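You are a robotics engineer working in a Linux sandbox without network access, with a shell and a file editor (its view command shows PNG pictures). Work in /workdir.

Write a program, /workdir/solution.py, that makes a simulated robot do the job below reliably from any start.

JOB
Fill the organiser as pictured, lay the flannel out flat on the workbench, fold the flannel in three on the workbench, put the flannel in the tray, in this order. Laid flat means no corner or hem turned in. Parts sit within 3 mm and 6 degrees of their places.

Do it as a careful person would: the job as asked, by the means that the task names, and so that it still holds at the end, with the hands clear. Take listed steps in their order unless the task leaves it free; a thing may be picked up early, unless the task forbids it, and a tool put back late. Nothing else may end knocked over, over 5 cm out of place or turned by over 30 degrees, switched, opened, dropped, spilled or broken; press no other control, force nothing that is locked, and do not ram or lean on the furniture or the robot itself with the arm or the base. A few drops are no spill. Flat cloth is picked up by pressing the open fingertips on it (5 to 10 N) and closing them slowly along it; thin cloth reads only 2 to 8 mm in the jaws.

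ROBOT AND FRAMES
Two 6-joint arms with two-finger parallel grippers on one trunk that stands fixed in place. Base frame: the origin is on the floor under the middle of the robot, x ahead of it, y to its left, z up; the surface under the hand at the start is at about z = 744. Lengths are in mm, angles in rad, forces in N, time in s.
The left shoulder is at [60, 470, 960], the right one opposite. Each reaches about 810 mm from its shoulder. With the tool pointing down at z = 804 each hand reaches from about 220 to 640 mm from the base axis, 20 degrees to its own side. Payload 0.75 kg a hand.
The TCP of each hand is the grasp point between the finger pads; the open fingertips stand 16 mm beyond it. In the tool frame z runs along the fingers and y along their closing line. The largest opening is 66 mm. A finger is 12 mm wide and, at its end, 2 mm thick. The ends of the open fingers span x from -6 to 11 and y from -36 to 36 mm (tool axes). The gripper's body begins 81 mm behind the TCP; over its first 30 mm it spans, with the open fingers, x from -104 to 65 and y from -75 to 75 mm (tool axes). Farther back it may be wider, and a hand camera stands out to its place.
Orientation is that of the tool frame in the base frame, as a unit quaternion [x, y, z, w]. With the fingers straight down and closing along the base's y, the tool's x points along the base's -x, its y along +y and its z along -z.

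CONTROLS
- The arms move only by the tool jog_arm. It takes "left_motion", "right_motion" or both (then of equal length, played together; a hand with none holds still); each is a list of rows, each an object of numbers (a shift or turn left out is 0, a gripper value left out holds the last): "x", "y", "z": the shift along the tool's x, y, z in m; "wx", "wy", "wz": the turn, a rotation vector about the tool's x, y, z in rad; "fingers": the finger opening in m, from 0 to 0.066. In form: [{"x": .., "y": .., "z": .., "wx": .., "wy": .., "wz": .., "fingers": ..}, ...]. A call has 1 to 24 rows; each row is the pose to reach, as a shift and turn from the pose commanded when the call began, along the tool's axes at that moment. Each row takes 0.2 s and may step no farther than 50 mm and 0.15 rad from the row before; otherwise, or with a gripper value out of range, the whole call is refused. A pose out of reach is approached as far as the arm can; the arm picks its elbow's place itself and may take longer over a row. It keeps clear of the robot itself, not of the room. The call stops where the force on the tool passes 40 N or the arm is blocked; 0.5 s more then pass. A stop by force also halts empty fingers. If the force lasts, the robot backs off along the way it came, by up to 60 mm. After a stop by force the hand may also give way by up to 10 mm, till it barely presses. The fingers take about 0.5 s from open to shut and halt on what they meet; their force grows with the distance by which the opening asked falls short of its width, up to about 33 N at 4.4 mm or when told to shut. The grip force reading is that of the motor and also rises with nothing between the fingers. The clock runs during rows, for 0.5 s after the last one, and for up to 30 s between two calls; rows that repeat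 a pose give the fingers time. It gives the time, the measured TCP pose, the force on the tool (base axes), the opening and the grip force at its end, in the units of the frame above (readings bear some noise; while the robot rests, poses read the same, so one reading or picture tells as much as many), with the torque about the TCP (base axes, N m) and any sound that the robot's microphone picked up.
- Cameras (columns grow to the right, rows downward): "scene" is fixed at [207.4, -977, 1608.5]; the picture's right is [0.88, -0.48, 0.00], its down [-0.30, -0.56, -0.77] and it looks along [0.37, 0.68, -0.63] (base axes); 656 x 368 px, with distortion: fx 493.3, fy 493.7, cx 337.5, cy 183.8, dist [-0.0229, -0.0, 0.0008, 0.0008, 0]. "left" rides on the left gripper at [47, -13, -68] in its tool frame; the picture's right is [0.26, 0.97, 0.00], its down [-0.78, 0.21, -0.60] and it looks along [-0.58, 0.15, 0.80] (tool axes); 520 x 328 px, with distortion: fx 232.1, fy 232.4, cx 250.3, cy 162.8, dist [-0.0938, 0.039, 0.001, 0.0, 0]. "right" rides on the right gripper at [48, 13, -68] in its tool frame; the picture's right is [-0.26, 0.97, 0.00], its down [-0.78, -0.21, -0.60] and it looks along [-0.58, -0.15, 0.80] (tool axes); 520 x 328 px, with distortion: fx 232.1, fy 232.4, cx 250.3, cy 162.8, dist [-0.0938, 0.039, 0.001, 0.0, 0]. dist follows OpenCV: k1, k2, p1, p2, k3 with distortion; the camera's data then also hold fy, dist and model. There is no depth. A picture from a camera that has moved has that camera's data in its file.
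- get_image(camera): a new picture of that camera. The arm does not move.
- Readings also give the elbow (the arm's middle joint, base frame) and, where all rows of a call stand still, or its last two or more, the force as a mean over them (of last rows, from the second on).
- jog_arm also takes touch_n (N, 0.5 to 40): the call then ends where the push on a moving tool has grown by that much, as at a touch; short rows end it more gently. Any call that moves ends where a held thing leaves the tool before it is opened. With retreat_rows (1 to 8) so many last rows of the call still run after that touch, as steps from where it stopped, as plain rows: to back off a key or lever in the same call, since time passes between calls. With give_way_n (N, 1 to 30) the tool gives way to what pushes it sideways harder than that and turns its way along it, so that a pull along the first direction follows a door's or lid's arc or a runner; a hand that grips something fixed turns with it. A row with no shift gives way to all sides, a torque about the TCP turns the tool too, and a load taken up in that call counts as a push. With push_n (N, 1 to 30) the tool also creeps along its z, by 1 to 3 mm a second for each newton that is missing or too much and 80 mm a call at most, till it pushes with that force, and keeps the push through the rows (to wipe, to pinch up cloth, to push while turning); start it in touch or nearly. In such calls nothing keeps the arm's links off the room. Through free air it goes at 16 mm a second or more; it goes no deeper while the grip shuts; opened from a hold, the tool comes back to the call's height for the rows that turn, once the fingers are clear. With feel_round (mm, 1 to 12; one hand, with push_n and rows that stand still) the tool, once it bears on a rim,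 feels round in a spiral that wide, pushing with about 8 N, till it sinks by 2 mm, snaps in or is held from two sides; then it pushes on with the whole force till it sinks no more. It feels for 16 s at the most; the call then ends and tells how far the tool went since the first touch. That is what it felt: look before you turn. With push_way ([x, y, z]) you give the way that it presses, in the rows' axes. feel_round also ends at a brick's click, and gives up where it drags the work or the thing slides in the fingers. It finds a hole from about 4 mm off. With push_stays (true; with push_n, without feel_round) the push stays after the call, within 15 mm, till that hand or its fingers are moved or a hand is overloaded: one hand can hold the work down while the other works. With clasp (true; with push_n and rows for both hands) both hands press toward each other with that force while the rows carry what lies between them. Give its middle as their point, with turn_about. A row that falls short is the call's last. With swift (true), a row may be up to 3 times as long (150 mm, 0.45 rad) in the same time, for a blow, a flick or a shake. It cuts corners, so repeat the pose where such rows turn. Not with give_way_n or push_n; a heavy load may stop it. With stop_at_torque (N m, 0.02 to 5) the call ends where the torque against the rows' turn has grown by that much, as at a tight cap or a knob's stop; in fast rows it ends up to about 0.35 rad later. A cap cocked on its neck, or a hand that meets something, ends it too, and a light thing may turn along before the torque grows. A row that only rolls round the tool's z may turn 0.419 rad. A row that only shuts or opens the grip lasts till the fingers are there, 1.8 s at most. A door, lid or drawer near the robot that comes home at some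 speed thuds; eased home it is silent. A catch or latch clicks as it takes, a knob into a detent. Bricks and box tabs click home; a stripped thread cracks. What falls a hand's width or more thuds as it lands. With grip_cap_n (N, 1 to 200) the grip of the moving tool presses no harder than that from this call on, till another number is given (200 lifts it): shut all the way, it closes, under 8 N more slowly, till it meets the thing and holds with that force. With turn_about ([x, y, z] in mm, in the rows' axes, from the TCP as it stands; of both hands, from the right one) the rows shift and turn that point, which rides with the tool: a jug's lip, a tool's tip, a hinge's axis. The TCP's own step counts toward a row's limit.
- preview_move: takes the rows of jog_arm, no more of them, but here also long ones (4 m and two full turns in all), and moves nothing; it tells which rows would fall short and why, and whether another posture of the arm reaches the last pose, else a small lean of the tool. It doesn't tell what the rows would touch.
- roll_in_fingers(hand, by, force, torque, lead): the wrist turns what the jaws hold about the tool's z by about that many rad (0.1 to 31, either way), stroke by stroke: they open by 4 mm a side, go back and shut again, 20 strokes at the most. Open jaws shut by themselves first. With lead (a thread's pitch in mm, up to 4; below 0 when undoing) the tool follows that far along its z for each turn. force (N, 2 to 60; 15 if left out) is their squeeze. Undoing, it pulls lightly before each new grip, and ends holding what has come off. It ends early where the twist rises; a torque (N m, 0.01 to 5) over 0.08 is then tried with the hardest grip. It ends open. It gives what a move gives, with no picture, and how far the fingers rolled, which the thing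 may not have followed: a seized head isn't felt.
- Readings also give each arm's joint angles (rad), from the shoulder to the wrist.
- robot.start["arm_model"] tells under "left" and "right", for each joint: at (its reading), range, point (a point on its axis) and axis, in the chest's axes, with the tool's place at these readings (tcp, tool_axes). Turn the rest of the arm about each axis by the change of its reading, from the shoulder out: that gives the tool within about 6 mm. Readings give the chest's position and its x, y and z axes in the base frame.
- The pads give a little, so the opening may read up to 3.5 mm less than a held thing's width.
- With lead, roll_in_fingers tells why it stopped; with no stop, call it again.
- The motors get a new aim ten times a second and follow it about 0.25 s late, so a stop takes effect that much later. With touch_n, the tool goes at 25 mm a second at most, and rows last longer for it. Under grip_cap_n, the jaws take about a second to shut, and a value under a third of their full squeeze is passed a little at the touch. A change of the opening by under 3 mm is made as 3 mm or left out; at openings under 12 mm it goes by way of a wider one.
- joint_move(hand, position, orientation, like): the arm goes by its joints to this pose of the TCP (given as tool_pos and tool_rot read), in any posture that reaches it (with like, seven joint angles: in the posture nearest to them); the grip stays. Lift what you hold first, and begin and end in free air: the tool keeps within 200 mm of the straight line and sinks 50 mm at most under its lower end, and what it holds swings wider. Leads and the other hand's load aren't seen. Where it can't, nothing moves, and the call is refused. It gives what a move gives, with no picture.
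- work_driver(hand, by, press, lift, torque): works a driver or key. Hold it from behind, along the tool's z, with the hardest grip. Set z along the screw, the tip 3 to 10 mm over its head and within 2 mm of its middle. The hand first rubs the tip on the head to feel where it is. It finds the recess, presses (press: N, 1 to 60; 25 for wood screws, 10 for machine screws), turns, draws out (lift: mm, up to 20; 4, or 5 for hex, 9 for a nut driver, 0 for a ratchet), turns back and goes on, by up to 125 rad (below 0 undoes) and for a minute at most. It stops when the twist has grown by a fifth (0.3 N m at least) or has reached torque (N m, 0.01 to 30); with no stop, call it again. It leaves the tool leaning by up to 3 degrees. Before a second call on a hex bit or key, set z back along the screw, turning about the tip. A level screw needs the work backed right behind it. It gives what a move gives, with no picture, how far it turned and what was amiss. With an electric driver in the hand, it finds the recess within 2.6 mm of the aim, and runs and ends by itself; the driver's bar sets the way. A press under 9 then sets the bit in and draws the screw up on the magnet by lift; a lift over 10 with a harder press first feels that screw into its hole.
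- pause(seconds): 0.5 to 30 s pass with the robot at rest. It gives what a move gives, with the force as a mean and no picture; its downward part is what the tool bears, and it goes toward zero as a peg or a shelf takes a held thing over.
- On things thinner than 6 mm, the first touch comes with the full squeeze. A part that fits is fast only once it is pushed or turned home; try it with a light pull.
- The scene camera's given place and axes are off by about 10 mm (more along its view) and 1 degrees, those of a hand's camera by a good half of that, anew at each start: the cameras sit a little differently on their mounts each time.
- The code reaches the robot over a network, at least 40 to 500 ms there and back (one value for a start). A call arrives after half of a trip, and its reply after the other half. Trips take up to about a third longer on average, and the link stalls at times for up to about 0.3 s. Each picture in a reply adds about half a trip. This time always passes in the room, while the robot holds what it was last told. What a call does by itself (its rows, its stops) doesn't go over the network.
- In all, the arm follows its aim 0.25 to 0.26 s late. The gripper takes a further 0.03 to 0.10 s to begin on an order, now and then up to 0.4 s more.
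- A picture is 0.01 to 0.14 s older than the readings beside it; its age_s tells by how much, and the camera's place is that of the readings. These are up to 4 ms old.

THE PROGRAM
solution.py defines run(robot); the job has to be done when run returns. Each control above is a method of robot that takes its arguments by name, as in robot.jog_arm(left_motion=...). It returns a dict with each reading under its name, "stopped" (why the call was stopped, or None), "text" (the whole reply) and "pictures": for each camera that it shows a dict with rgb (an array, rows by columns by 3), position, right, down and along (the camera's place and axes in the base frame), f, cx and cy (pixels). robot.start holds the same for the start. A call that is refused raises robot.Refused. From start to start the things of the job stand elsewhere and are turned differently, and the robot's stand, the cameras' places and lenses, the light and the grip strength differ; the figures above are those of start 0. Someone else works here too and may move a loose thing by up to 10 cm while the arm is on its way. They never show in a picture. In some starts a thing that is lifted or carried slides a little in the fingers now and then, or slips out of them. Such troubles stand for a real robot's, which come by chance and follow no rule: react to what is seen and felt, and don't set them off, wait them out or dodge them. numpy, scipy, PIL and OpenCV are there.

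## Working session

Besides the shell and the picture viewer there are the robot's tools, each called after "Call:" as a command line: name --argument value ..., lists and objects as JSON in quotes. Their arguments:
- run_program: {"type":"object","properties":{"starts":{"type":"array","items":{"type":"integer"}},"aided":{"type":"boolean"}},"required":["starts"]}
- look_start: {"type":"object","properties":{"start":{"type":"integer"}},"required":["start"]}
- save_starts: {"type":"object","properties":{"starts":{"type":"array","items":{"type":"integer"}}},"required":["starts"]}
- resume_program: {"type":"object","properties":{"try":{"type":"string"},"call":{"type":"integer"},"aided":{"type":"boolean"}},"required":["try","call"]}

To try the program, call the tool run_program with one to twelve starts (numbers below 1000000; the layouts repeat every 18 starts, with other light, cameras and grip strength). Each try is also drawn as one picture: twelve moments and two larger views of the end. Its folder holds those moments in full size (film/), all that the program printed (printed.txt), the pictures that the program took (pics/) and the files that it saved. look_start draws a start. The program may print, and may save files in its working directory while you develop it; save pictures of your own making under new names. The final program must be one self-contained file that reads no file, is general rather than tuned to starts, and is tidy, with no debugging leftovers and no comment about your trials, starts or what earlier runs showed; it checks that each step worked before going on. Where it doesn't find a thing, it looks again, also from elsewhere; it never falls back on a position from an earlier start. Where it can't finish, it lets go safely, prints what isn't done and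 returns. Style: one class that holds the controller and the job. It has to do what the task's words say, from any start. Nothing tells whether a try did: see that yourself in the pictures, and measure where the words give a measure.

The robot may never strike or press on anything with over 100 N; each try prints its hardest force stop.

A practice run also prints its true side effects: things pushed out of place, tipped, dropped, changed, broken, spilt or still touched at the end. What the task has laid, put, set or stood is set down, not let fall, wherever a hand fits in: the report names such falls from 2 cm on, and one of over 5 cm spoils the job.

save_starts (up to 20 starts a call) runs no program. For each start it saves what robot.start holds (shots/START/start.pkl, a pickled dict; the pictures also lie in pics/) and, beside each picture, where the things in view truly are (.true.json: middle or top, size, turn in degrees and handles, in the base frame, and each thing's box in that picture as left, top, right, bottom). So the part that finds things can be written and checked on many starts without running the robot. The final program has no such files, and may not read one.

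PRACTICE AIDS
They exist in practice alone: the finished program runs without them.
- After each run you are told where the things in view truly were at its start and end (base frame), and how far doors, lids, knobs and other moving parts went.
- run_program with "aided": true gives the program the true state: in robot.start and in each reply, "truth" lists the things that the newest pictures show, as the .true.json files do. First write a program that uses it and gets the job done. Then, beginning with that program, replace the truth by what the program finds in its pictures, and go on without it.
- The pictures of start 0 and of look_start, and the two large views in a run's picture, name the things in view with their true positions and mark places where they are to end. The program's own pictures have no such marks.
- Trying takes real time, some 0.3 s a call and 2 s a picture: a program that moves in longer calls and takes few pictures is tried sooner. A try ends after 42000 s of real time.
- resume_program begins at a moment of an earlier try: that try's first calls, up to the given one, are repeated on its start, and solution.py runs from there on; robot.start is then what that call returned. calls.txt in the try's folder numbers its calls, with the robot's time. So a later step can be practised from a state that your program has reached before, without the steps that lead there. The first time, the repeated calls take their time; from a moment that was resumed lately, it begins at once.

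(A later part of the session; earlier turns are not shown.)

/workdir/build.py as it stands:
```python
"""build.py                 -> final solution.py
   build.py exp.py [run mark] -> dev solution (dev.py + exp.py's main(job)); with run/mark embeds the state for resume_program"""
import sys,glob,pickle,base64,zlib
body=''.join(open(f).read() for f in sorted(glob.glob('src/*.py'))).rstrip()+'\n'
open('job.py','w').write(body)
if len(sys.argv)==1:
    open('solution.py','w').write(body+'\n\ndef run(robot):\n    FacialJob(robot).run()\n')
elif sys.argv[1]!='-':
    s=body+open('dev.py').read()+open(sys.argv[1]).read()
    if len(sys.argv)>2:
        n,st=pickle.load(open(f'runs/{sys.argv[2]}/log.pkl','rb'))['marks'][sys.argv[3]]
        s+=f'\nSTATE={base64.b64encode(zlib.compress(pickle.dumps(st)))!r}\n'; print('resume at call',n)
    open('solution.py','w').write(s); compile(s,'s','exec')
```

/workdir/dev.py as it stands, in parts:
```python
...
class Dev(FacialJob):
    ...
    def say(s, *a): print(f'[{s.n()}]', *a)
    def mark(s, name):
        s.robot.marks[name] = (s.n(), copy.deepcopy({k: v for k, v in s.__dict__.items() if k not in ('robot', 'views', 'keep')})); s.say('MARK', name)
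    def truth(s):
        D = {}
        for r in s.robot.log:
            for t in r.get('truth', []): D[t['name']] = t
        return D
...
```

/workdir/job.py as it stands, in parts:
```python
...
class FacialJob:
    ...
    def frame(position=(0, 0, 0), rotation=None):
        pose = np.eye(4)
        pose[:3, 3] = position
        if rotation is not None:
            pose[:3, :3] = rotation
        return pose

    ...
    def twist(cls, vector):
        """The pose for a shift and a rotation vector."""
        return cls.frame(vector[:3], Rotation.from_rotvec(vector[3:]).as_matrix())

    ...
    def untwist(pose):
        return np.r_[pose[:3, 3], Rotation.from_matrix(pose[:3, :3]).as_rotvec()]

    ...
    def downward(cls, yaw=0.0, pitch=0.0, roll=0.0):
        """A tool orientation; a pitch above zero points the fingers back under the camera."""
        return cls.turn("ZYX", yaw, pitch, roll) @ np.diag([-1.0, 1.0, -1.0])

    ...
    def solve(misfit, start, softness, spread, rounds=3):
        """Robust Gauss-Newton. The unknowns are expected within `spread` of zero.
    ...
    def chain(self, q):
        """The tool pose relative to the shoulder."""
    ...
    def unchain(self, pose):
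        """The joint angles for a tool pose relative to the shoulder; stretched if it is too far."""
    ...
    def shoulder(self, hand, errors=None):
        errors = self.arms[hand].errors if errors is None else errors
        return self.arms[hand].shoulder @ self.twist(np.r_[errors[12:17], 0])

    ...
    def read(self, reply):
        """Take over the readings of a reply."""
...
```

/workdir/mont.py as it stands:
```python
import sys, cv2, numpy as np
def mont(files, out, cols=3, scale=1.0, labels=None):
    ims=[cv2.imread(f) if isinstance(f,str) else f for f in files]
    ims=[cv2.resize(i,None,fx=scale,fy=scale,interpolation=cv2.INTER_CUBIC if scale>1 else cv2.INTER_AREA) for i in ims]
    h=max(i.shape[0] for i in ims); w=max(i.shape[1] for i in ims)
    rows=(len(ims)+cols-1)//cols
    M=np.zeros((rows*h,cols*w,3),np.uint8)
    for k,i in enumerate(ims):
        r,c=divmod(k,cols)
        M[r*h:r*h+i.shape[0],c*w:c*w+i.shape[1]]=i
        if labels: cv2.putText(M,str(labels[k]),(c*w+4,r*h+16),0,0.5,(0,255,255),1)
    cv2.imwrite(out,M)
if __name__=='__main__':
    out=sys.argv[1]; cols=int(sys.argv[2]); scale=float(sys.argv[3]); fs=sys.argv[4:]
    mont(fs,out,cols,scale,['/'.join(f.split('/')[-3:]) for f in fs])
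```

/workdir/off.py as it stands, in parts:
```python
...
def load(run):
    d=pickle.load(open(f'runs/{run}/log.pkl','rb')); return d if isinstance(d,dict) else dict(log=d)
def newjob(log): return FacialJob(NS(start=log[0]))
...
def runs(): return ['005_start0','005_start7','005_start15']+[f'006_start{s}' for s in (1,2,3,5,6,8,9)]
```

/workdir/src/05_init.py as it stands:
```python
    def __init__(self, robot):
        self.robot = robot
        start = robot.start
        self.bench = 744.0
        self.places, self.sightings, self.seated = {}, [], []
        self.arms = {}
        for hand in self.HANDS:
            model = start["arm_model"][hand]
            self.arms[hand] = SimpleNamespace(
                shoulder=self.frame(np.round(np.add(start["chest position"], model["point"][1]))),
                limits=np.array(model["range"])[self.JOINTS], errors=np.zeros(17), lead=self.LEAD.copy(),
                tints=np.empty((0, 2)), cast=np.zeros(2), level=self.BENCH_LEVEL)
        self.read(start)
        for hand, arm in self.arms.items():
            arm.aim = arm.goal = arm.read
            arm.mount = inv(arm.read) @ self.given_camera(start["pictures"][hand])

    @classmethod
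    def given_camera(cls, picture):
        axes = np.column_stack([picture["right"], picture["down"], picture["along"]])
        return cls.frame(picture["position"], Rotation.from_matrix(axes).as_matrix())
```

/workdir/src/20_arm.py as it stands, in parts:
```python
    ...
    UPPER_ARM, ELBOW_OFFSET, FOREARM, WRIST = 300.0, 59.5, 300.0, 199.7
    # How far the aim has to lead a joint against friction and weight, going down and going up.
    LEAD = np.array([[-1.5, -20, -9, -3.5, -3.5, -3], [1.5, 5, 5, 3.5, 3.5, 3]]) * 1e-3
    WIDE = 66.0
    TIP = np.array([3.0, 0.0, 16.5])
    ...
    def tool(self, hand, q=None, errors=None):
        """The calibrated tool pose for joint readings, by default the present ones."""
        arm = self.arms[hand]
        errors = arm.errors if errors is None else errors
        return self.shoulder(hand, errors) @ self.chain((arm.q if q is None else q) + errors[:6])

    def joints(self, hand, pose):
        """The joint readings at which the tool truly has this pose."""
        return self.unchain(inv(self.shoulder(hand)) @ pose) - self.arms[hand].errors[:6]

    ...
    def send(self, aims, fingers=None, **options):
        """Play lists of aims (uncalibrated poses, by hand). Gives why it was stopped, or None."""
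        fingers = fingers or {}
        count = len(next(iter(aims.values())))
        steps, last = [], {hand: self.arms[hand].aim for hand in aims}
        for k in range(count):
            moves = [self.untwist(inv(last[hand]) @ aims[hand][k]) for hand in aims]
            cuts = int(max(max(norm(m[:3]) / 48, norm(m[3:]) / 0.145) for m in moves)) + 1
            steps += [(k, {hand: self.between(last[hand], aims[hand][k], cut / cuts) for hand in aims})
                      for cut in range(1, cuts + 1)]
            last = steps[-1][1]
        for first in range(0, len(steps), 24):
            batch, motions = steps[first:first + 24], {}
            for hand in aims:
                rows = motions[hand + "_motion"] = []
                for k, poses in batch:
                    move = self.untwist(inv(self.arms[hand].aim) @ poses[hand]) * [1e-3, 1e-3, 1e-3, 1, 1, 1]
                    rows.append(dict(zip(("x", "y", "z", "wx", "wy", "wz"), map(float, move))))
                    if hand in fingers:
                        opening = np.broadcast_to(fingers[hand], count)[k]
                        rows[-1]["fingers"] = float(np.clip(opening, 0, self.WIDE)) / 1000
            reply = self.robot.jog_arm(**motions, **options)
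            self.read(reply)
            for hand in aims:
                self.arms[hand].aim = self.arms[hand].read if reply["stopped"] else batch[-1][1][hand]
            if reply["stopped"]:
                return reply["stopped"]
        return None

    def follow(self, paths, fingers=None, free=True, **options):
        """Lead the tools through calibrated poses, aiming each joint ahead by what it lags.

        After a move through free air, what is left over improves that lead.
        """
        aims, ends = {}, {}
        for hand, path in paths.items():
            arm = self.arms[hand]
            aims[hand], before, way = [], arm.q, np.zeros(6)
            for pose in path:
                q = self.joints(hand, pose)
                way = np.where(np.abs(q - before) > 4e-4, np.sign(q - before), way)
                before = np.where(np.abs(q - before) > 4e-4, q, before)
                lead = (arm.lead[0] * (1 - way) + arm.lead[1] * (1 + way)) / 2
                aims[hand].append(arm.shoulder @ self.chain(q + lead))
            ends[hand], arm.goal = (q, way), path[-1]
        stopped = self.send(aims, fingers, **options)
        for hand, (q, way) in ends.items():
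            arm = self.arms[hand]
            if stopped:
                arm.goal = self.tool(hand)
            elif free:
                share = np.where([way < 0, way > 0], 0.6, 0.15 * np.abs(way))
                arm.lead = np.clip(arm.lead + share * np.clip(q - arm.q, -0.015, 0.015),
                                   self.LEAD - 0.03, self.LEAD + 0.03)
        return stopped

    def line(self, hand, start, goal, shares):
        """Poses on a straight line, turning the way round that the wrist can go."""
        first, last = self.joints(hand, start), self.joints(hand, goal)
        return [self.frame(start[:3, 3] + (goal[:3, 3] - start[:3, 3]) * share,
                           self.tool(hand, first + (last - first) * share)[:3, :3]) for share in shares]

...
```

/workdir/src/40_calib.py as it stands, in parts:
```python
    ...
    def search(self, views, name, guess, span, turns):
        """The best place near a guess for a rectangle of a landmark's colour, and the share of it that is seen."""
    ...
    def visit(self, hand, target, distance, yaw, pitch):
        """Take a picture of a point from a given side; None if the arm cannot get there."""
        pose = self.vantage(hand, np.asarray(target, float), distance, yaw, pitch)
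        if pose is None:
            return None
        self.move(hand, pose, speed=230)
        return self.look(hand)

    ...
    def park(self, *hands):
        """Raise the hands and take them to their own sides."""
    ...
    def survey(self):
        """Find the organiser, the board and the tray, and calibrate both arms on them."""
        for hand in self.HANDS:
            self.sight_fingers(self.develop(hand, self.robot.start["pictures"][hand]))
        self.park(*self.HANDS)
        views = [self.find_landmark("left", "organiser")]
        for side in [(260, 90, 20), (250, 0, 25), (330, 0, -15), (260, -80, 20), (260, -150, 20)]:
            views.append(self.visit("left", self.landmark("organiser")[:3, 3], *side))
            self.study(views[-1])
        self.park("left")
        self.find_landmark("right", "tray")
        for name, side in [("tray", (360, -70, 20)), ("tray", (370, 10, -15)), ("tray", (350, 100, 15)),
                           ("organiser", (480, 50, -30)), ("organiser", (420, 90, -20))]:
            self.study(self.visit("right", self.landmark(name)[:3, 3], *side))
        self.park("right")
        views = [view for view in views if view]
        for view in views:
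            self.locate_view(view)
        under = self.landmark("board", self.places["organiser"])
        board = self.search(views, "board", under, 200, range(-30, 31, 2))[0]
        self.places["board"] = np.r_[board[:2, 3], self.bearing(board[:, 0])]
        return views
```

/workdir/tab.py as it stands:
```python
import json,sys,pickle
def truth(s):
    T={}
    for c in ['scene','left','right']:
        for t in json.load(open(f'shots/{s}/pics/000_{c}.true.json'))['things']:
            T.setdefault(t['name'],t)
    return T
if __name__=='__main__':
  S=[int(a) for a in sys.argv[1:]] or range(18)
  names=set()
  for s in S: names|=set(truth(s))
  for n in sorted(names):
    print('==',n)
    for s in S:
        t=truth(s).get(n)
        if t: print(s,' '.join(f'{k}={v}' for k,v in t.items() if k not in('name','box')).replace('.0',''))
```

```bash
cd /workdir && cat runs/007_start0/out.txt
```

```text
[28] {'organiser': array([535.8, 305.1,   2.9]), 'tray': array([ 493.9, -307.3,  -24.4]), 'board': array([337.9, 298.8,   0.9])} 742.9647035083635 ['lf', 'rf', 'lf', 'lo', 'lo', 'lo', 'lo', 'lo', 'lo', 'rf', 'rt', 'rt', 'rt', 'rt', 'ro', 'ro']
[28] MARK surveyed
[28] {'name': 'facial kit board', 'centre': [437.0, 296.0, 748.0], 'size': [240.0, 340.0, 8.0], 'yaw': -88.0, 'tilt': 0, 'foot_top_z': [744.0, 752.0]}
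[28] {'name': 'facial organiser', 'centre': [532.0, 300.0, 765.0], 'size': [208.0, 128.0, 26.0], 'yaw': -88.0, 'tilt': 0, 'foot_top_z': [752.0, 778.0]}
[28] {'name': 'tray', 'centre': [488.0, -311.0, 754.0], 'size': [210.0, 300.0, 20.0], 'yaw': -115.0, 'tilt': 0, 'foot_top_z': [744.0, 764.0]}
[28] {'name': 'workbench', 'top': [641.0, -41.0, 744.0], 'size': [1190.0, 790.0], 'yaw': -88.0}
[28] {'name': 'flannel', 'centre': [488.0, 2.0, 762.0], 'corners': [[423.0, 27.0, 755.0], [421.0, -96.0, 764.0], [633.0, -32.0, 749.0], [526.0, 185.0, 755.0]], 'top_z': 801.0, 'own_corners': [[511.0, -90.0, 747.0], [502.0, -19.0, 747.0], [526.0, 185.0, 755.0], [633.0, -32.0, 749.0]], 'lies_open': 0.41}
[29] above tip [339.9 -26.2  24. ] aim-read [-3.1 -2.2 -5.8] F [1.2 1.7 4.1] o 39.9 t 70.4
[30] 10 tip [335.7 -26.2  11.3] aim-read [-2.4 -2.3 -5.4] F [1.2 1.3 4.2] o 39.9 t 71.6
[31] 5 tip [336.6 -27.4   5.9] aim-read [-0.3 -0.  -3.2] F [-4.8 -7.2  3.3] o 39.9 t 72.6
[32] 0 tip [336.1 -28.1   0.6] aim-read [-1.6  1.6 -3. ] F [ -7.5 -11.6   6. ] o 39.9 t 73.6
[33] -3 tip [336.3 -27.5   0.5] aim-read [-3.2 -1.1 -7.7] F [-0.4 -1.6 10.9] o 40.5 t 74.7
[34] -6 tip [336.3 -27.5   0.6] aim-read [-0.9 -1.1 -9.8] F [-5.6 -8.8 11.2] o 40.8 t 75.7
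[35] -9 tip [336.3 -27.4   0.5] aim-read [ -1.9   0.9 -11.9] F [-10.9 -16.9  16.9] o 40.8 t 76.7
[36] -12 tip [336.4 -27.3   0.6] aim-read [ -2.7  -0.3 -15.9] F [ -7.9 -12.4  23.3] o 41.4 t 77.7
[37] -15 tip [336.6 -26.6   0.5] aim-read [ -1.3  -0.3 -17.9] F [-12.8 -22.3  26. ] o 42.0 t 78.7
[38] -6 tip [336.4 -27.1   0.4] aim-read [ -1.5  -2.6 -10.5] F [ 0.4  2.6 16.2] o 41.1 t 79.7
[39] 0 tip [335.6 -28.2   0.7] aim-read [-3.4 -2.1 -4.8] F [-5.1 -9.9  4.1] o 40.2 t 80.7
[40] 20 tip [334.3 -31.1  11.3] aim-read [ 2.1  4.  13.5] F [ 0.5  0.8 -7.1] o 39.9 t 81.9
   [call 41] STOPPED stopped in row 1 (right hand): the force on the tool changed by as much as was asked; the commanded pose now lies on the row's line, as far along as the tool got
[41] touch tip [335.3 -29.8  11.5] aim-read [0. 0. 0.] F [ 1.4  2.8 -0.3] o 39.9 t 83.3
time_s: 83.3
left_tool_pos: [326.6, 448.4, 1032.0]
left_tool_rot: [-0.027, 1.0, -0.011, -0.001]
left_contact_force: [1.2, -1.0, 0.3]
left_wrist_torque: [0.08, 0.0, -0.01]
left_opening: 66.0
left_grasp_force: 0.1
left_joint angles: [0.065, -0.297, 0.0, 1.976, 0.021, 1.464, 0.117]
left_elbow: [28.8, 472.0, 1264.0]
right_tool_pos: [338.6, -37.7, 770.7]
right_tool_rot: [-0.041, 0.998, -0.037, 0.009]
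right_contact_force: [1.4, 2.8, -0.3]
right_wrist_torque: [0.14, -0.13, 0.03]
right_opening: 39.9
right_grasp_force: 0.0
right_joint angles: [1.019, 0.838, 0.0, 1.243, -0.061, 1.114, 0.965]
right_elbow
[42] still tip [335.3 -29.8  11.5] aim-read [0. 0. 0.] F [ 0.9  3.3 -0.2] o 39.9 t 84.5
[43] up30 tip [331.6 -35.3  28.5] aim-read [ 3.2  5.2 12.8] F [ 1.5  3.1 -6.6] o 39.9 t 85.7
[44] 20 tip [334.9 -27.5  22.7] aim-read [-1.7 -0.9 -6.8] F [1.2 1.1 3.7] o 39.9 t 86.7
[45] 3 tip [334.9 -29.7   2.3] aim-read [ 1.6  1.4 -3.9] F [-4.9 -9.3  3.9] o 39.9 t 87.9
[46] push tip [335.3 -28.8   0.5] aim-read [ 1.2  0.5 -2.1] F [-6.1 -8.7 11. ] o 39.3 t 90.0
time_s: 90.0
left_tool_pos: [326.6, 448.4, 1032.0]
left_tool_rot: [-0.027, 1.0, -0.011, -0.001]
left_contact_force: [1.7, -0.5, 0.3]
left_mean force: [0.64, -0.5, 0.24]
left_wrist_torque: [0.05, -0.02, 0.02]
left_opening: 66.0
left_grasp_force: 0.1
left_joint angles: [0.065, -0.297, 0.0, 1.976, 0.021, 1.464, 0.117]
left_elbow: [28.8, 472.0, 1264.0]
right_tool_pos: [338.5, -36.8, 759.7]
right_tool_rot: [-0.04, 0.999, -0.035, 0.008]
right_contact_force: [-6.1, -8.7, 11.0]
right_mean force: [-6.35, -10.38, 9.62]
right_wrist_torque: [0.15, 0.2, 0.03]
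right_opening: 39.3
right_grasp_force: 0.0
righ
[47] still tip [335.3 -28.8   0.5] aim-read [ 1.2  0.5 -2.1] F [-6.8 -8.4 10.4] o 39.3 t 91.2
[48] push close tip [335.9 -27.4   0.6] aim-read [ 0.7 -0.8 -2.1] F [-0.9 -0.3  7.7] o 0.0 t 93.6
[49] up30 tip [333.7 -31.   13.3] aim-read [ 2.6  2.6 15.1] F [ 8.8 12.6 -6.1] o 0.0 t 94.8
[49] time_s: 94.8
left_tool_pos: [326.6, 448.6, 1032.0]
left_tool_rot: [-0.028, 1.0, -0.01, -0.001]
left_contact_force: [1.4, -1.2, 0.6]
left_wrist_torque: [0.09, 0.03, 0.0]
left_opening: 66.0
left_grasp_force: 0.1
left_joint angles: [0.065, -0.297, 0.0, 1.976, 0.021, 1.464, 0.117]
left_elbow: [28.8, 472.0, 1264.0]
right_tool_pos: [337.1, -38.9, 772.5]
right_tool_rot: [-0.04, 0.998, -0.038, 0.007]
right_contact_force: [8.8, 12.6, -6.1]
right_wrist_torque: [0.22, -0.21, 0.02]
right_opening: 0.0
right_grasp_force: 24.8
right_joint angles: [1.019, 0.831, 0.0, 1.25, -0.059, 1.117, 0.967]
right_elbow: [196.9, -247.2, 1117.9]
right joints allow a turn about the tool's z of: [2.094, -4.014]
chest position: [-0.1, 0.1, 959.9]
chest axes: [[1.0, 0.0, 0.0], [0.0, 1.0, 0.0], [0.0, 0.0, 1.0]]
```

```bash
cd /workdir && cat > t7.py <<'E'
from off import *
R=[]
for run in runs()+['007_start0']:
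    log=load(run)['log']; j=newjob(log); aim={h:j.arms[h].read for h in j.HANDS}
    for n,r in enumerate(log[1:]):
        if 'time_s' not in r: continue
        if r.get('stopped') or (run[:3]=='007' and n>30): break
        if 'call' not in r: print(run,r.keys()); break
        name,kw=r['call']
        if name!='jog_arm': break
        q0={h:j.arms[h].q for h in j.HANDS}; j.read(r)
        for h in j.HANDS:
            if h+'_motion' in kw:
                a=j.arms[h]; P=[aim[h]@j.twist(np.array([w.get(k,0) for k in 'x y z wx wy wz'.split()])*[1e3,1e3,1e3,1,1,1]) for w in kw[h+'_motion']]
                Q=np.array([j.unchain(inv(a.shoulder)@p) for p in [aim[h]]+P]); aim[h]=P[-1]
                if len(Q)<5: continue
                d=Q[-1]-Q[-4]; d2=Q[-1]-Q[-2]; way=np.where((abs(d)>.04)&(d*d2>=0),np.sign(d),0)
                q=a.q; e=300*np.sin(q[1])+59.5*np.cos(q[1]); w=300*np.sin(q[1]+q[2]); T=j.chain(q); t=200*T[:2,2]@[np.cos(q[0]),np.sin(q[0])]
                R.append((Q[-1]-a.q,way,[1,e/300,w/300,t/200],run+h))
E=np.array([r[0] for r in R])*1e3;W=np.array([r[1] for r in R]);X=np.array([r[2] for r in R]);G=np.array([r[3] for r in R])
for k in range(6):
    for s in(-1,1):
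        m=(W[:,k]==s)&(abs(E).max(1)<60); c=np.linalg.lstsq(X[m],E[m,k],rcond=None)[0]; res=E[m,k]-X[m]@c
        wi=np.concatenate([res[G[m]==g]-res[G[m]==g].mean() for g in set(G[m])])
        print(k,s,m.sum(),'mean %.1f sd %.1f'%(E[m,k].mean(),E[m,k].std()),c,'res %.1f within %.1f'%(res.std(),wi.std()))
E
python3 t7.py
```

```text
005_start0 dict_keys(['stopped', 'text', 'time_s', 'left_tool_pos', 'left_tool_rot', 'left_contact_force', 'left_wrist_torque', 'left_opening', 'left_grasp_force', 'left_joint angles', 'left_elbow', 'right_tool_pos', 'right_tool_rot', 'right_contact_force', 'right_wrist_torque', 'right_opening', 'right_grasp_force', 'right_joint angles', 'right_elbow', "right joints allow a turn about the tool's z of", 'chest position', 'chest axes', 'truth', 'pictures', 'cmd'])
005_start7 dict_keys(['stopped', 'text', 'time_s', 'left_tool_pos', 'left_tool_rot', 'left_contact_force', 'left_wrist_torque', 'left_opening', 'left_grasp_force', 'left_joint angles', 'left_elbow', 'right_tool_pos', 'right_tool_rot', 'right_contact_force', 'right_wrist_torque', 'right_opening', 'right_grasp_force', 'right_joint angles', 'right_elbow', "right joints allow a turn about the tool's z of", 'chest position', 'chest axes', 'truth', 'pictures', 'cmd'])
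005_start15 dict_keys(['stopped', 'text', 'time_s', 'left_tool_pos', 'left_tool_rot', 'left_contact_force', 'left_wrist_torque', 'left_opening', 'left_grasp_force', 'left_joint angles', 'left_elbow', 'right_tool_pos', 'right_tool_rot', 'right_contact_force', 'right_wrist_torque', 'right_opening', 'right_grasp_force', 'right_joint angles', 'right_elbow', "right joints allow a turn about the tool's z of", 'chest position', 'chest axes', 'truth', 'pictures', 'cmd'])
0 -1 38 mean -1.5 sd 4.1 [-202.9   -7.3  208.6    3.6] res 2.9 within 2.1
0 1 51 mean -0.4 sd 5.7 [ 190.2   10.1 -197.4   -0.8] res 3.9 within 3.0
1 -1 46 mean -12.8 sd 5.9 [ 63.5 -18.  -75.9  -4.6] res 2.9 within 1.9
1 1 66 mean 5.2 sd 4.7 [ 3.5 -6.5  5.3 -2.2] res 4.4 within 2.9
2 -1 68 mean -7.6 sd 7.6 [ 184.8   15.7 -202.6    2.1] res 6.0 within 4.6
2 1 53 mean 4.0 sd 4.7 [-6.5  6.5  8.3  8.9] res 3.9 within 3.2
3 -1 28 mean -2.0 sd 9.9 [ 55.6  11.9 -64.4  12.9] res 9.6 within 3.0
3 1 39 mean 5.3 sd 9.5 [ 329.3    2.3 -331.3   -3.6] res 7.6 within 5.9
4 -1 54 mean -4.7 sd 4.6 [ 10.7  -7.9 -12.   -5.1] res 3.7 within 3.3
4 1 64 mean 3.5 sd 5.1 [-67.4 -11.4  77.5  -3.1] res 4.3 within 3.8
5 -1 62 mean -5.0 sd 5.4 [-111.2    1.   108.1   -0.6] res 4.9 within 3.9
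5 1 81 mean 1.2 sd 6.5 [ 66.5  10.4 -71.2   2.7] res 5.8 within 4.8
```

```bash
cd /workdir && python3 - <<'E'
s=open('t7.py').read()
s=s[:s.index("E=np.array")].replace("print(run,r.keys()); ","").replace(",run+h))",",run+h,np.array([(j.unchain(inv(a.shoulder)@j.twist(d)@P[-1])-Q[-1])/1e-5 for d in np.eye(6)*1e-5]).T*[1e3,1e3,1e3,1,1,1],d2,Q[-2]-Q[-3]))")
s+='''
E=np.array([r[0] for r in R])*1e3;W=np.array([r[1] for r in R]);X=np.array([r[2] for r in R])[:,[0,1,3]];G=np.array([r[3] for r in R]);JJ=np.array([r[4] for r in R]);V=np.array([r[5] for r in R]);V2=np.array([r[6] for r in R])
gs=sorted(set(G)); A=[];b=[];ks=[];vs=[];gg=[]
for i in range(len(E)):
    for k in range(6):
        if W[i,k] and abs(E[i]).max()<60:
            a=np.zeros((6,2,3)); a[k,int(W[i,k]>0)]=X[i]; d=np.zeros((len(gs),6)); d[gs.index(G[i])]=JJ[i,k]
            A.append(np.r_[a.ravel(),d.ravel()]); b.append(E[i,k]); ks.append(k); vs.append((V[i,k],V2[i,k],W[i,k])); gg.append(G[i])
A=np.array(A);b=np.array(b);ks=np.array(ks);vs=np.array(vs);gg=np.array(gg)
x=np.linalg.solve(A.T@A+np.eye(A.shape[1])*.01,A.T@b); r=b-A@x
print(x[:36].reshape(6,6)); print(x[36:].reshape(-1,6)); print([r[ks==k].std().round(2) for k in range(6)])
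for g in gs: print(g,np.array([(r*vs[:,2])[(gg==g)&(ks==k)].mean() for k in range(6)]))
'''
open('t7.py','w').write(s)
E
python3 t7.py
```

```text
[[ -4.6   2.3  -2.3   3.   -3.    2.1]
 [-21.  -21.5  -7.2  -3.4  -6.1  -3.1]
 [-13.9   2.2   0.8   0.5   1.4   7.7]
 [ -2.1  -3.9 -10.6   5.5   1.    5. ]
 [ -3.5  -3.2  -6.    3.6  -1.1  -4.5]
 [ -4.6   0.8   2.5   3.7  -1.1  -0.5]]
[[-15.4   6.9  -2.5   7.3  15.5   1.4]
 [ -6.6 -20.9  -8.2 -20.    7.1   0. ]
 [-10.1  13.9  -5.3  13.2  10.3   0.9]
 [-10.8 -18.3  -6.7 -18.4  11.4  -0.4]
 [-14.7  12.4  -3.8  12.4  15.1   2.6]
 [-17.4 -12.2  -2.9 -10.9  16.8   1. ]
 [ -9.7  11.1  -4.3  10.1  10.2   0. ]
 [ -5.9 -24.4  -8.7 -22.8   6.5   2.1]
 [-17.3  17.7  -4.9  15.   16.2  -2. ]
 [ -6.9 -18.8  -7.8 -18.4   7.8   0.8]
 [-12.8  13.4  -4.5  12.8  12.6   1. ]
 [ -9.8 -15.1  -6.6 -15.8   9.6  -0.9]
 [-15.3  13.2  -3.9  12.6  15.6  -0.4]
 [ -9.5 -17.1  -6.9 -16.6   8.8   1.6]
 [-11.4  16.6  -4.8  15.4  11.    0.1]
 [-12.7 -17.2  -5.9 -16.9  12.2   0.2]]
[np.float64(1.96), np.float64(2.27), np.float64(3.36), np.float64(2.08), np.float64(3.27), np.float64(2.98)]
006_start1left [-1.2 -1.  -2.   0.5 -0.7  0. ]
006_start1right [ 1.3  0.3  0.   0.4 -0.2  2.1]
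006_start2left [ 0.3 -0.7 -0.7  0.5 -0.5  0.5]
006_start2right [-0.1  0.   0.5 -0.6  1.2  0.1]
006_start3left [-0.1  1.1  2.  -1.2  0.9  0.9]
006_start3right [-1.6  1.8  1.1 -0.1  2.5  0.7]
006_start5left [ 0.2 -0.4 -1.5  1.7  0.5 -2. ]
006_start5right [ 2.9  0.3  0.8  0.1 -1.  -0.6]
006_start6left [ 0.3 -1.9 -1.9 -2.3 -0.7  0.2]
006_start6right [-0.5  1.   0.8 -0.7 -1.1  1.7]
006_start8left [-0.3  0.5  1.1  0.4 -0.5 -1.8]
006_start8right [-0.3  0.5  1.  -0.  -0.1 -0.5]
006_start9left [-0.3  0.5  0.6 -0.4 -0.  -0.3]
006_start9right [ 0.3 -0.   1.7  1.   0.1 -0.2]
007_start0left [ 0.8 -0.  -0.5  1.  -0.1  0.2]
007_start0right [-0.   0.3  0.6  0.9  0.1  1.7]
```

```bash
cd /workdir && cat > t7.py <<'E'
from off import *
R=[]
def jac(j,q):
    T=j.chain(q); o=[]
    for d in np.eye(6)*1e-5:
        U=j.chain(q+d); o.append(np.r_[(U[:3,3]-T[:3,3])/1000,j.untwist(U@inv(T))[3:]]/1e-5)
    return np.array(o)
for run in runs()[3:]+['007_start0']:
    log=load(run)['log']; j=newjob(log); aim={h:j.frame(j.arms[h].read[:3,3],j.downward()) for h in j.HANDS}; way={h:np.zeros(6) for h in j.HANDS}
    for n,r in enumerate(log):
        if 'time_s' not in r: continue
        if r.get('stopped'): break
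        name,kw=r.get('call',('',{h+'_motion':[{}] for h in j.HANDS})); j.read(r)
        for h in j.HANDS:
            if h+'_motion' in kw:
                a=j.arms[h]; P=[aim[h]@j.twist(np.array([w.get(k,0) for k in 'x y z wx wy wz'.split()])*[1e3,1e3,1e3,1,1,1]) for w in kw[h+'_motion']]
                Q=np.array([j.unchain(inv(a.shoulder)@p) for p in [aim[h]]*3+P]); aim[h]=P[-1]
                d=Q[-1]-Q[-4]; d2=Q[-1]-Q[-2]; way=np.where((abs(d)>.04)&(d*d2>=0),np.sign(d),0)
                q=a.q; e=300*np.sin(q[1])+59.5*np.cos(q[1]); w=300*np.sin(q[1]+q[2]); T=j.chain(q); t=200*T[:2,2]@[np.cos(q[0]),np.sin(q[0])]
                Jq=jac(j,q); tau=-Jq@np.r_[r[h+'_contact_force'],r[h+'_wrist_torque']]
                R.append((Q[-1]-q,way,[e/300,w/300,t/200],run+h,np.array([(j.unchain(inv(a.shoulder)@j.twist(d)@P[-1])-Q[-1])/1e-5 for d in np.eye(6)[:3]*1e-5]).T*1e3,tau,Jq[:,2],n))
E,W,X,G,JJ,TAU,LZ,N=[np.array([r[k] for r in R]) for k in range(8)]; E=E*1e3
gs=sorted(set(G)); A=[];b=[];ks=[]
for i in range(len(E)):
    for k in range(6):
        if abs(E[i]).max()<90:
            a=np.zeros((6,3)); a[k]=[TAU[i,k],LZ[i,k],X[i,2]*(k in(1,2))]; d=np.zeros((len(gs),3)); d[gs.index(G[i])]=JJ[i,k]
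            A.append(np.r_[a.ravel(),X[i,0]*(k==1),d.ravel()]); b.append(E[i,k]); ks.append(k)
A=np.array(A);b=np.array(b);ks=np.array(ks)
x=np.linalg.solve(A.T@A+np.eye(A.shape[1])*.001,A.T@b); r=b-A@x
print(x[:18].reshape(6,3),x[18]); print(x[19:].reshape(-1,3).T); print([float(r[ks==k].std().round(2)) for k in range(6)])
np.set_printoptions(precision=2)
for k in range(6):
    for s in (-1,1):
        m=W[:,k]==s; B=np.c_[np.ones(m.sum()),abs(LZ[m,k])]; c=np.linalg.lstsq(B,TAU[m,k],rcond=None)[0]; print(k,s,c,(TAU[m,k]-B@c).std().round(3),TAU[m,k].mean().round(2))
pickle.dump(R,open('tmp/R.pkl','wb'))
E
python3 t7.py
```

```text
[[ 1.3 -0.   0. ]
 [ 1.  42.  -9.9]
 [ 2.2 20.1  6.5]
 [ 2.2 68.1  0. ]
 [ 0.3 70.5  0. ]
 [14.5 -0.   0. ]] 18.95838293926458
[[-1.  -1.9 -1.8 -2.4 -1.6 -0.6 -1.3 -0.4 -1.4 -0.9 -1.6 -1.4 -1.9 -2.2 -1.6 -0.8]
 [-0.8  0.6 -0.1  1.   0.2  0.3  0.6  0.4  0.7  1.1  0.1  1.4 -0.6  1.3 -0.1  0.4]
 [-4.1 -7.  -5.5 -7.3 -4.9 -5.2 -4.6 -7.1 -6.3 -6.5 -4.  -7.4 -5.1 -5.6 -4.6 -7.3]]
[3.77, 9.49, 4.0, 3.75, 5.54, 4.89]
0 -1 [-1.65e-01  1.16e+10] 0.398 -0.12
0 1 [ 1.03e-01 -2.14e+09] 0.224 0.09
1 -1 [ 0.83 -2.53] 0.478 -0.06
1 1 [ 1.37 -5.23] 0.683 -0.99
2 -1 [-1.24 -8.04] 0.723 -3.46
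2 1 [0.26 8.57] 0.602 2.93
3 -1 [ 0.04 -1.43] 0.177 -0.01
3 1 [0.03 4.08] 0.154 0.16
4 -1 [-0.48 22.83] 2.08 0.3
4 1 [ -0.49 -25.13] 1.652 -1.59
5 -1 [-1.09e-02 -1.06e+09] 0.036 -0.01
5 1 [ 2.12e-02 -1.97e+09] 0.034 0.02
```

```bash
cd /workdir && sed -i "s/tau=-Jq@np.r_\[r\[h+'_contact_force'\],r\[h+'_wrist_torque'\]\]/tau=-np.r_[Jq[:3,:3]@r[h+'_contact_force'],Jq[3:,3:]@r[h+'_wrist_torque']]/" t7.py && python3 t7.py
```

```text
[[  1.2  -0.    0. ]
 [  0.8  41.4 -10.3]
 [  2.2  21.9   5.3]
 [ 26.3  30.1   0. ]
 [ 16.6  18.3   0. ]
 [ 14.5  -0.    0. ]] 18.97940150621368
[[-1.  -1.9 -1.8 -2.4 -1.6 -0.7 -1.4 -0.4 -1.5 -0.9 -1.6 -1.4 -2.  -2.3 -1.6 -0.9]
 [-0.7  0.5 -0.   0.8  0.2  0.1  0.7  0.1  0.8  1.   0.2  1.3 -0.5  1.1 -0.1  0.6]
 [-4.1 -7.  -5.6 -7.4 -5.  -5.3 -4.7 -6.6 -6.4 -6.6 -4.1 -7.5 -5.  -5.6 -4.5 -7.2]]
[3.73, 9.52, 3.92, 3.12, 4.24, 4.94]
0 -1 [-1.40e-01  9.44e+09] 0.39 -0.1
0 1 [ 1.07e-01 -2.87e+09] 0.224 0.1
1 -1 [ 0.61 -1.74] 0.627 -0.01
1 1 [ 0.83 -4.4 ] 0.784 -1.15
2 -1 [-1.84 -6.48] 0.764 -3.63
2 1 [-0.68 11.94] 0.58 3.03
3 -1 [-0.08 -0.49] 0.039 -0.1
3 1 [0.1 0.2] 0.021 0.11
4 -1 [-0.26  0.12] 0.05 -0.26
4 1 [ 0.26 -0.27] 0.079 0.25
5 -1 [-1.09e-02 -1.06e+09] 0.036 -0.01
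5 1 [ 2.12e-02 -1.97e+09] 0.034 0.02
```

```bash
cd /workdir && cat > t8.py <<'E'
from off import *
R=pickle.load(open('tmp/R.pkl','rb'))
E,W,X,G,JJ,TAU,LZ,N=[np.array([r[k] for r in R]) for k in range(8)]; E=E*1e3
gs=sorted(set(G)); A=[];b=[];ks=[];gg=[];ww=[]
for i in range(len(E)):
    for k in range(6):
        if abs(E[i]).max()<90 and W[i,k]:
            a=np.zeros((6,4)); L=-LZ[i,k] if k>2 else [0,.6*X[i,0]+.35*X[i,1]+.1*X[i,2],.75*X[i,1]+.25*X[i,2]][k]; a[k]=[0,L,W[i,k],W[i,k]*abs(L)*(k==1)]; d=np.zeros((len(gs),3)); d[gs.index(G[i])]=JJ[i,k]
            A.append(np.r_[a.ravel(),d.ravel()]); b.append(E[i,k]); ks.append(k); gg.append(G[i]); ww.append(W[i,k])
A,b,ks,gg,ww=map(np.array,(A,b,ks,gg,ww))
x=np.linalg.solve(A.T@A+np.eye(A.shape[1])*.001,A.T@b); r=b-A@x
print(x[:24].reshape(6,4)); print(x[24:].reshape(-1,3).T); print([float(r[ks==k].std().round(2)) for k in range(6)])
print('start',E[N==0].mean(0),E[N==0].std(0),X[N==0].mean(0))
for g in gs: print(g,np.array([(r*ww)[(gg==g)&(ks==k)].mean() for k in range(6)]),np.array([(r)[(gg==g)&(ks==k)].mean() for k in range(6)]))
m=G=='007_start0right'
for e,n,w in zip(E[m],N[m],W[m]): print(n,e,w)
E
python3 t8.py
```

```text
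[[  0.    0.    1.8   0. ]
 [  0.  -23.9   4.8  13.3]
 [  0.   -9.4   7.7   0. ]
 [  0.   -2.2   4.4   0. ]
 [  0.  -18.7   4.2   0. ]
 [  0.    0.    3.5   0. ]]
[[-1.  -1.1 -1.6 -1.8 -1.2 -0.7 -1.2 -0.9 -1.5 -0.7 -1.2 -1.6 -1.3 -1.8 -1.7 -1.5]
 [-1.   0.5 -0.4  1.1 -0.3 -0.5  0.3  1.   1.   1.4 -0.1  1.3 -1.1  1.4 -0.4  0.8]
 [-4.6 -7.3 -5.7 -7.9 -5.7 -5.1 -5.  -7.3 -6.4 -7.  -5.1 -7.2 -5.9 -6.  -4.8 -6.2]]
[3.67, 2.5, 3.92, 2.72, 3.46, 3.72]
start [ -0.1 -11.8  17.    0.3 -20.9   0.4] [0.7 2.7 5.2 1.5 4.4 4.5] [ 0.4  1.  -0. ]
006_start1left [-0.7 -0.5 -2.3 -0.7 -1.1 -0.3] [ 2.   0.6  0.7  2.6  0.6 -1.5]
006_start1right [ 0.2 -0.1  0.6  0.9  0.2  2.6] [-2.4 -0.7  0.7 -2.  -0.   1.4]
006_start2left [ 1.5 -0.3 -0.7  0.4 -0.7  0.6] [ 3.  -0.6 -0.8  1.4 -0.7 -1.7]
006_start2right [-0.7  0.5  1.9 -0.5  1.5  0.5] [-4.6 -0.2  1.7 -0.1  0.2  2. ]
006_start3left [ 0.8  0.9  1.4 -1.6  1.1  0.6] [ 2.4  0.1  0.5  0.5 -0.5 -1.7]
006_start3right [-1.7  2.8  2.   0.4  2.4  0.5] [ 0.1  0.4  0.9 -0.6  0.4  1.9]
006_start5left [ 0.4 -0.5 -1.2  2.   0.6 -1.8] [ 2.4 -0.4 -0.5  0.7 -0.3 -1.2]
006_start5right [ 2.4 -0.3  1.3  0.2 -0.8 -0.7] [-2.7  0.4  0.5 -2.8  0.2  3.8]
006_start6left [ 0.6 -1.9 -2.8 -2.6 -1.1  0.2] [ 0.3 -0.4 -0.4  0.4 -0.1 -2.6]
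006_start6right [-2.7  0.6  1.9 -0.9 -0.8  2. ] [-3.8 -0.4  0.4 -1.5  0.3  1.9]
006_start8left [-0.8  0.3  0.5  0.6 -0.5 -2. ] [ 1.3 -0.1 -0.5  1.4 -0.2 -1.7]
006_start8right [-2.  -0.4  1.6  1.   0.2 -0.1] [-3.3 -1.4  0.3 -1.1  0.3 -0.2]
006_start9left [ 0.5  0.6  0.2 -0.7 -0.  -0.6] [ 3.2  0.  -0.1  1.7 -0.2 -2.3]
006_start9right [-0.1 -0.5  3.5 -0.1  0.5  0. ] [-3.  -1.  -0.5 -0.3 -1.3  1.8]
007_start0left [ 1.3 -0.2 -0.8  1.1 -0.4  0.8] [ 2.8  2.2 -1.7  0.1 -0.1 -0.8]
007_start0right [0.5 0.6 0.1 1.8 0.1 0.9] [-2.9 -0.4 -0.1  0.6 -0.4  1.8]
0 [ -0.4 -12.5  17.8   0.9 -22.5   3.6] [0. 0. 0. 0. 0. 0.]
1 [ -2.9 -18.7  24.3   1.4 -27.9   1.6] [-1. -1.  1.  0.  0. -1.]
16 [  1.7  -5.2  12.   -0.  -16.8   6.3] [ 1.  1. -1.  0.  1.  1.]
18 [ -3.3 -13.4  21.3   1.7 -33.1   1.4] [ 0.  0. -1.  1. -1.  1.]
20 [  7.8 -10.7  18.1  -9.9 -24.1   7.5] [ 1. -1.  1. -1. -1. -1.]
22 [ -3.6  -4.3   9.   -2.6 -13.8   4.9] [ 0.  1. -1.  0.  1. -1.]
24 [  0.2  -3.3   3.4  -3.6 -24.2  14.3] [ 1.  1. -1.  0.  0.  1.]
26 [ -3.4 -15.1  26.3  11.  -27.5  -6.4] [-1.  1. -1.  1.  1. -1.]
28 [  0.4 -21.4  27.4  -5.9 -19.7  11.2] [-1. -1.  0.  0.  1.  0.]
29 [  2.2   6.5   3.1  -2.4 -16.8   3.4] [ 0.  1.  1.  0. -1.  0.]
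30 [-0.3 10.4 -5.9  1.3 -8.1  4.9] [0. 0. 0. 0. 0. 0.]
31 [ -0.3   9.5 -13.1  -2.3 -10.2   9.9] [0. 0. 0. 0. 0. 0.]
32 [  0.4   6.1  -7.7   7.  -20.8   3.4] [0. 0. 0. 0. 0. 0.]
33 [  2.1  12.8  -2.5   1.6 -21.3   2.5] [0. 0. 0. 0. 0. 0.]
34 [  0.2  19.   -6.7  -4.8 -26.4   5.4] [0. 0. 0. 0. 0. 0.]
35 [ -0.9  24.   -9.6   9.6 -33.   -4.4] [0. 0. 0. 0. 0. 0.]
36 [  1.2  30.7  -7.2   3.4 -37.    0.8] [0. 0. 0. 0. 0. 0.]
37 [  1.1  35.8 -10.1  -3.5 -41.2   1.4] [0. 0. 0. 0. 0. 0.]
38 [ -0.8  18.2  -2.4  -2.9 -25.4  -0.1] [0. 0. 0. 0. 0. 0.]
39 [  1.4   7.2  -2.    2.  -11.2  -2.3] [0. 0. 0. 0. 0. 0.]
40 [  0.5 -25.9  -6.9  -3.9 -10.    3.7] [ 0. -1.  0.  0.  0.  0.]
```

```bash
cd /workdir && cat > t8.py <<'E'
from off import *
A=[];b=[];ks=[];rs=runs()[3:]+['007_start0']
for ri,run in enumerate(rs):
    log=load(run)['log']; j=newjob(log); aim={h:j.arms[h].read for h in j.HANDS}
    Ds={h:[a.shoulder@j.chain(a.q+d)@inv(a.shoulder@j.chain(a.q)) for d in np.eye(6)*1e-5] for h,a in j.arms.items()}
    for n,r in enumerate(log[1:]):
        if 'time_s' not in r: continue
        if run[:3]=='007' and n>29: break
        name,kw=r['call']; j.read(r)
        for hi,h in enumerate(j.HANDS):
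            if h+'_motion' in kw:
                a=j.arms[h]; P=[aim[h]@j.twist(np.array([w.get(k,0) for k in 'x y z wx wy wz'.split()])*[1e3,1e3,1e3,1,1,1]) for w in kw[h+'_motion']]
                Q=np.array([j.unchain(inv(a.shoulder)@p) for p in [aim[h]]*3+P]); aim[h]=P[-1]
                d=Q[-1]-Q[-4]; d2=Q[-1]-Q[-2]; way=np.where((abs(d)>.04)&(d*d2>=0),np.sign(d),0); q=a.q
                J=np.array([(j.unchain(inv(a.shoulder)@D@P[-1])-Q[-1])/1e-5 for D in Ds[h]]).T
                for k in range(6):
                    if way[k] and abs(Q[-1]-q).max()<.07:
                        f=np.zeros((6,2)); f[k]=[k in(1,2),way[k]]; g=np.zeros((len(rs)*2,6)); g[2*ri+hi]=J[k]
                        A.append(np.r_[f.ravel(),np.sin(q[1])*(k==1)*np.array([1,way[k]]),J[k],g.ravel()*.02]); b.append((Q[-1]-q)[k]*1e3); ks.append(k)
A,b,ks=map(np.array,(A,b,ks))
x=np.linalg.solve(A.T@A+np.eye(A.shape[1])*.0003,A.T@b); r=b-A@x
print(x[:12].reshape(6,2).T,x[12:14],x[14:20],x[20:].reshape(-1,6).std(0)*.02); print([float(r[ks==k].std().round(2)) for k in range(6)])
E
python3 t8.py
```

```text
[[  0.  -14.3  -7.3   0.    0.    0. ]
 [  2.6  11.1   7.8   4.8   4.9   3.8]] [-14.2   8.8] [ 0.6 13.5  5.9 -1.2 -0.2  0.5] [0.9 1.6 2.  1.7 1.2 1.7]
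[2.24, 2.49, 3.65, 2.42, 3.49, 3.03]
```

```bash
cd /workdir && python3 - <<'E'
s=open('src/20_arm.py').read()
s=s.replace('''    # How far the aim has to lead a joint against friction and weight, going down and going up.
    LEAD = np.array([[-1.5, -20, -9, -3.5, -3.5, -3], [1.5, 5, 5, 3.5, 3.5, 3]]) * 1e-3
''','')
a=s.index("    def follow"); b=s.index("    def line")
s=s[:a]+'''    def aim_for(self, arm, q, way):
        """The aim that brings the joints to these readings against weight and friction, going the given ways."""
        reach = np.sin(q[1])
        sag = np.array([0, 14.3 + 14.2 * reach, 7.3, 0, 0, 0])
        friction = np.array([2.4, 11.1 + 8.8 * reach, 7.6, 4.2, 4.4, 3.5])
        learnt = (arm.lead[0] * (1 - way) + arm.lead[1] * (1 + way)) / 2
        return arm.shoulder @ self.chain(q + (way * friction - sag) / 1000 + learnt)

    def follow(self, paths, fingers=None, free=True, **options):
        """Lead the tools through calibrated poses. What is left over after a move through free air is learnt."""
        aims, ends = {}, {}
        for hand, path in paths.items():
            arm = self.arms[hand]
            aims[hand], before, way = [], arm.q, np.zeros(6)
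            for pose in path:
                q = self.joints(hand, pose)
                moves = np.abs(q - before) > self.LEAST_STEP
                way, before = np.where(moves, np.sign(q - before), way), np.where(moves, q, before)
                aims[hand].append(self.aim_for(arm, q, way))
            ends[hand], arm.goal = (q, way), path[-1]
        stopped = self.send(aims, fingers, **options)
        for hand, (q, way) in ends.items():
            arm = self.arms[hand]
            if stopped:
                arm.goal = self.tool(hand)
            elif free and arm.aim_unsure:
                arm.aim, arm.aim_unsure = self.aim_for(arm, arm.q, way), False
            elif free:
                share = np.where([way < 0, way > 0], 0.6, 0.15 * np.abs(way))
                arm.lead = np.clip(arm.lead + share * np.clip(q - arm.q, -0.015, 0.015), -0.03, 0.03)
        return stopped

'''+s[b:]
s=s.replace('''    WIDE = 66.0''','''    LEAST_STEP = np.array([0.4, 0.6, 0.6, 1.2, 1.2, 3]) * 1e-3
    WIDE = 66.0''')
s=s.replace('''                self.arms[hand].aim = self.arms[hand].read if reply["stopped"] else batch[-1][1][hand]
''','''                arm = self.arms[hand]
                arm.aim = arm.read if reply["stopped"] else batch[-1][1][hand]
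                arm.aim_unsure |= bool(reply["stopped"]) or "push_n" in options
''')
open('src/20_arm.py','w').write(s)
s=open('src/05_init.py').read()
s=s.replace("lead=self.LEAD.copy(),","lead=np.zeros((2, 6)),\n                aim_unsure=False,").replace("            arm.aim = arm.goal = arm.read\n","            arm.goal, arm.aim = arm.read, self.aim_for(arm, arm.q, 0)\n").replace("False,\n                tints","False, tints")
open('src/05_init.py','w').write(s)
s=open('src/40_calib.py').read()
s=s.replace('''self.places["organiser"])
        board = self.search(views, "board", under, 200, range(-30, 31, 2))[0]''','''self.places["organiser"]) @ self.frame((-95, 0, 0))
        board = self.search(views, "board", under, 20, range(-3, 4))[0]''')
open('src/40_calib.py','w').write(s)
E
cat > e2.py <<'E'
def main(j):
    j.survey(); j.say(j.places,j.bench,[s.hand[0]+s.name[0] for s in j.sightings]); j.mark('surveyed')
    fl=np.array(j.truth()['flannel']['centre'])
    for h,y in (('right',20),('left',-70)):
        j.visit(h,fl+[30,30,0],260,y,10); j.say(j.untwist(inv(j.arms[h].goal)@j.tool(h))*[1,1,1,57,57,57]); j.park(h)
E
python3 build.py e2.py
```

```text
(no output)
```

Call:
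run_program --starts '[0]' --aided true

```text
start 0: the program ran to its end; ended at 80 s after 34 calls; force stops 0; side effects: none; picture: runs/008_start0/film.png
truly, at the start (base frame, mm): cleanser bottle middle [406.0, 219.0, 796.0], turned -88.0 degrees; rose toner flask middle [407.0, 470.0, 761.0], turned -13.0 degrees; serum dropper bottle middle [331.0, 353.0, 791.0], turned -50.0 degrees; clay mask pot middle [323.0, 291.0, 775.0], turned -88.0 degrees; mask mixing cup middle [337.0, 188.0, 774.0], turned 34.0 degrees; eye balm pot middle [275.0, 372.0, 773.0], turned -168.0 degrees; flannel middle [488.0, 2.0, 762.0], its own corners [[511.0, -90.0, 747.0], [502.0, -19.0, 747.0], [526.0, 185.0, 755.0], [633.0, -32.0, 749.0]], 41% lying open; workbench top [641.0, -41.0, 744.0], turned -88.0 degrees; cloth tray top [488.0, -311.0, 748.0], turned -115.0 degrees; tray middle [488.0, -311.0, 754.0], turned -115.0 degrees; facial kit board middle [437.0, 296.0, 748.0], turned -88.0 degrees
truly, at the end (base frame, mm): cleanser bottle middle [406.0, 219.0, 796.0], turned -88.0 degrees; rose toner flask middle [407.0, 470.0, 761.0], turned -13.0 degrees; serum dropper bottle middle [331.0, 353.0, 791.0], turned -50.0 degrees; eye balm pot middle [275.0, 372.0, 773.0], turned -168.0 degrees; flannel middle [488.0, 2.0, 762.0], its own corners [[511.0, -90.0, 747.0], [502.0, -19.0, 747.0], [526.0, 185.0, 755.0], [633.0, -32.0, 749.0]], 41% lying open; workbench top [641.0, -41.0, 744.0], turned -88.0 degrees; cloth tray top [488.0, -311.0, 748.0], turned -115.0 degrees; facial kit board middle [437.0, 296.0, 748.0], turned -88.0 degrees; tray middle [488.0, -311.0, 754.0], turned -115.0 degrees; facial organiser middle [532.0, 300.0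, 765.0], turned -88.0 degrees
```

```bash
cd /workdir && cat runs/008_start0/out.txt; ls runs/008_start0/pics | grep png | tail -3; python3 mont.py tmp/a.png 2 1.5 $(ls runs/008_start0/pics/*.png | tail -2)
```

```text
[28] {'organiser': array([534.6, 305.6,   3. ]), 'tray': array([ 492.8, -306.2,  -24.2]), 'board': array([433.8, 300.2,   4. ])} 742.4232996996975 ['lf', 'rf', 'lf', 'lo', 'lo', 'lo', 'lo', 'lo', 'lo', 'rf', 'rt', 'rt', 'rt', 'rt', 'ro', 'ro']
[28] MARK surveyed
[30] [-0.1  0.1  0.2 -0.  -0.   0.2]
[33] [ 0.4 -0.4  0.2  0.1  0.1  0.2]
035_right.png
039_right.png
043_left.png
```

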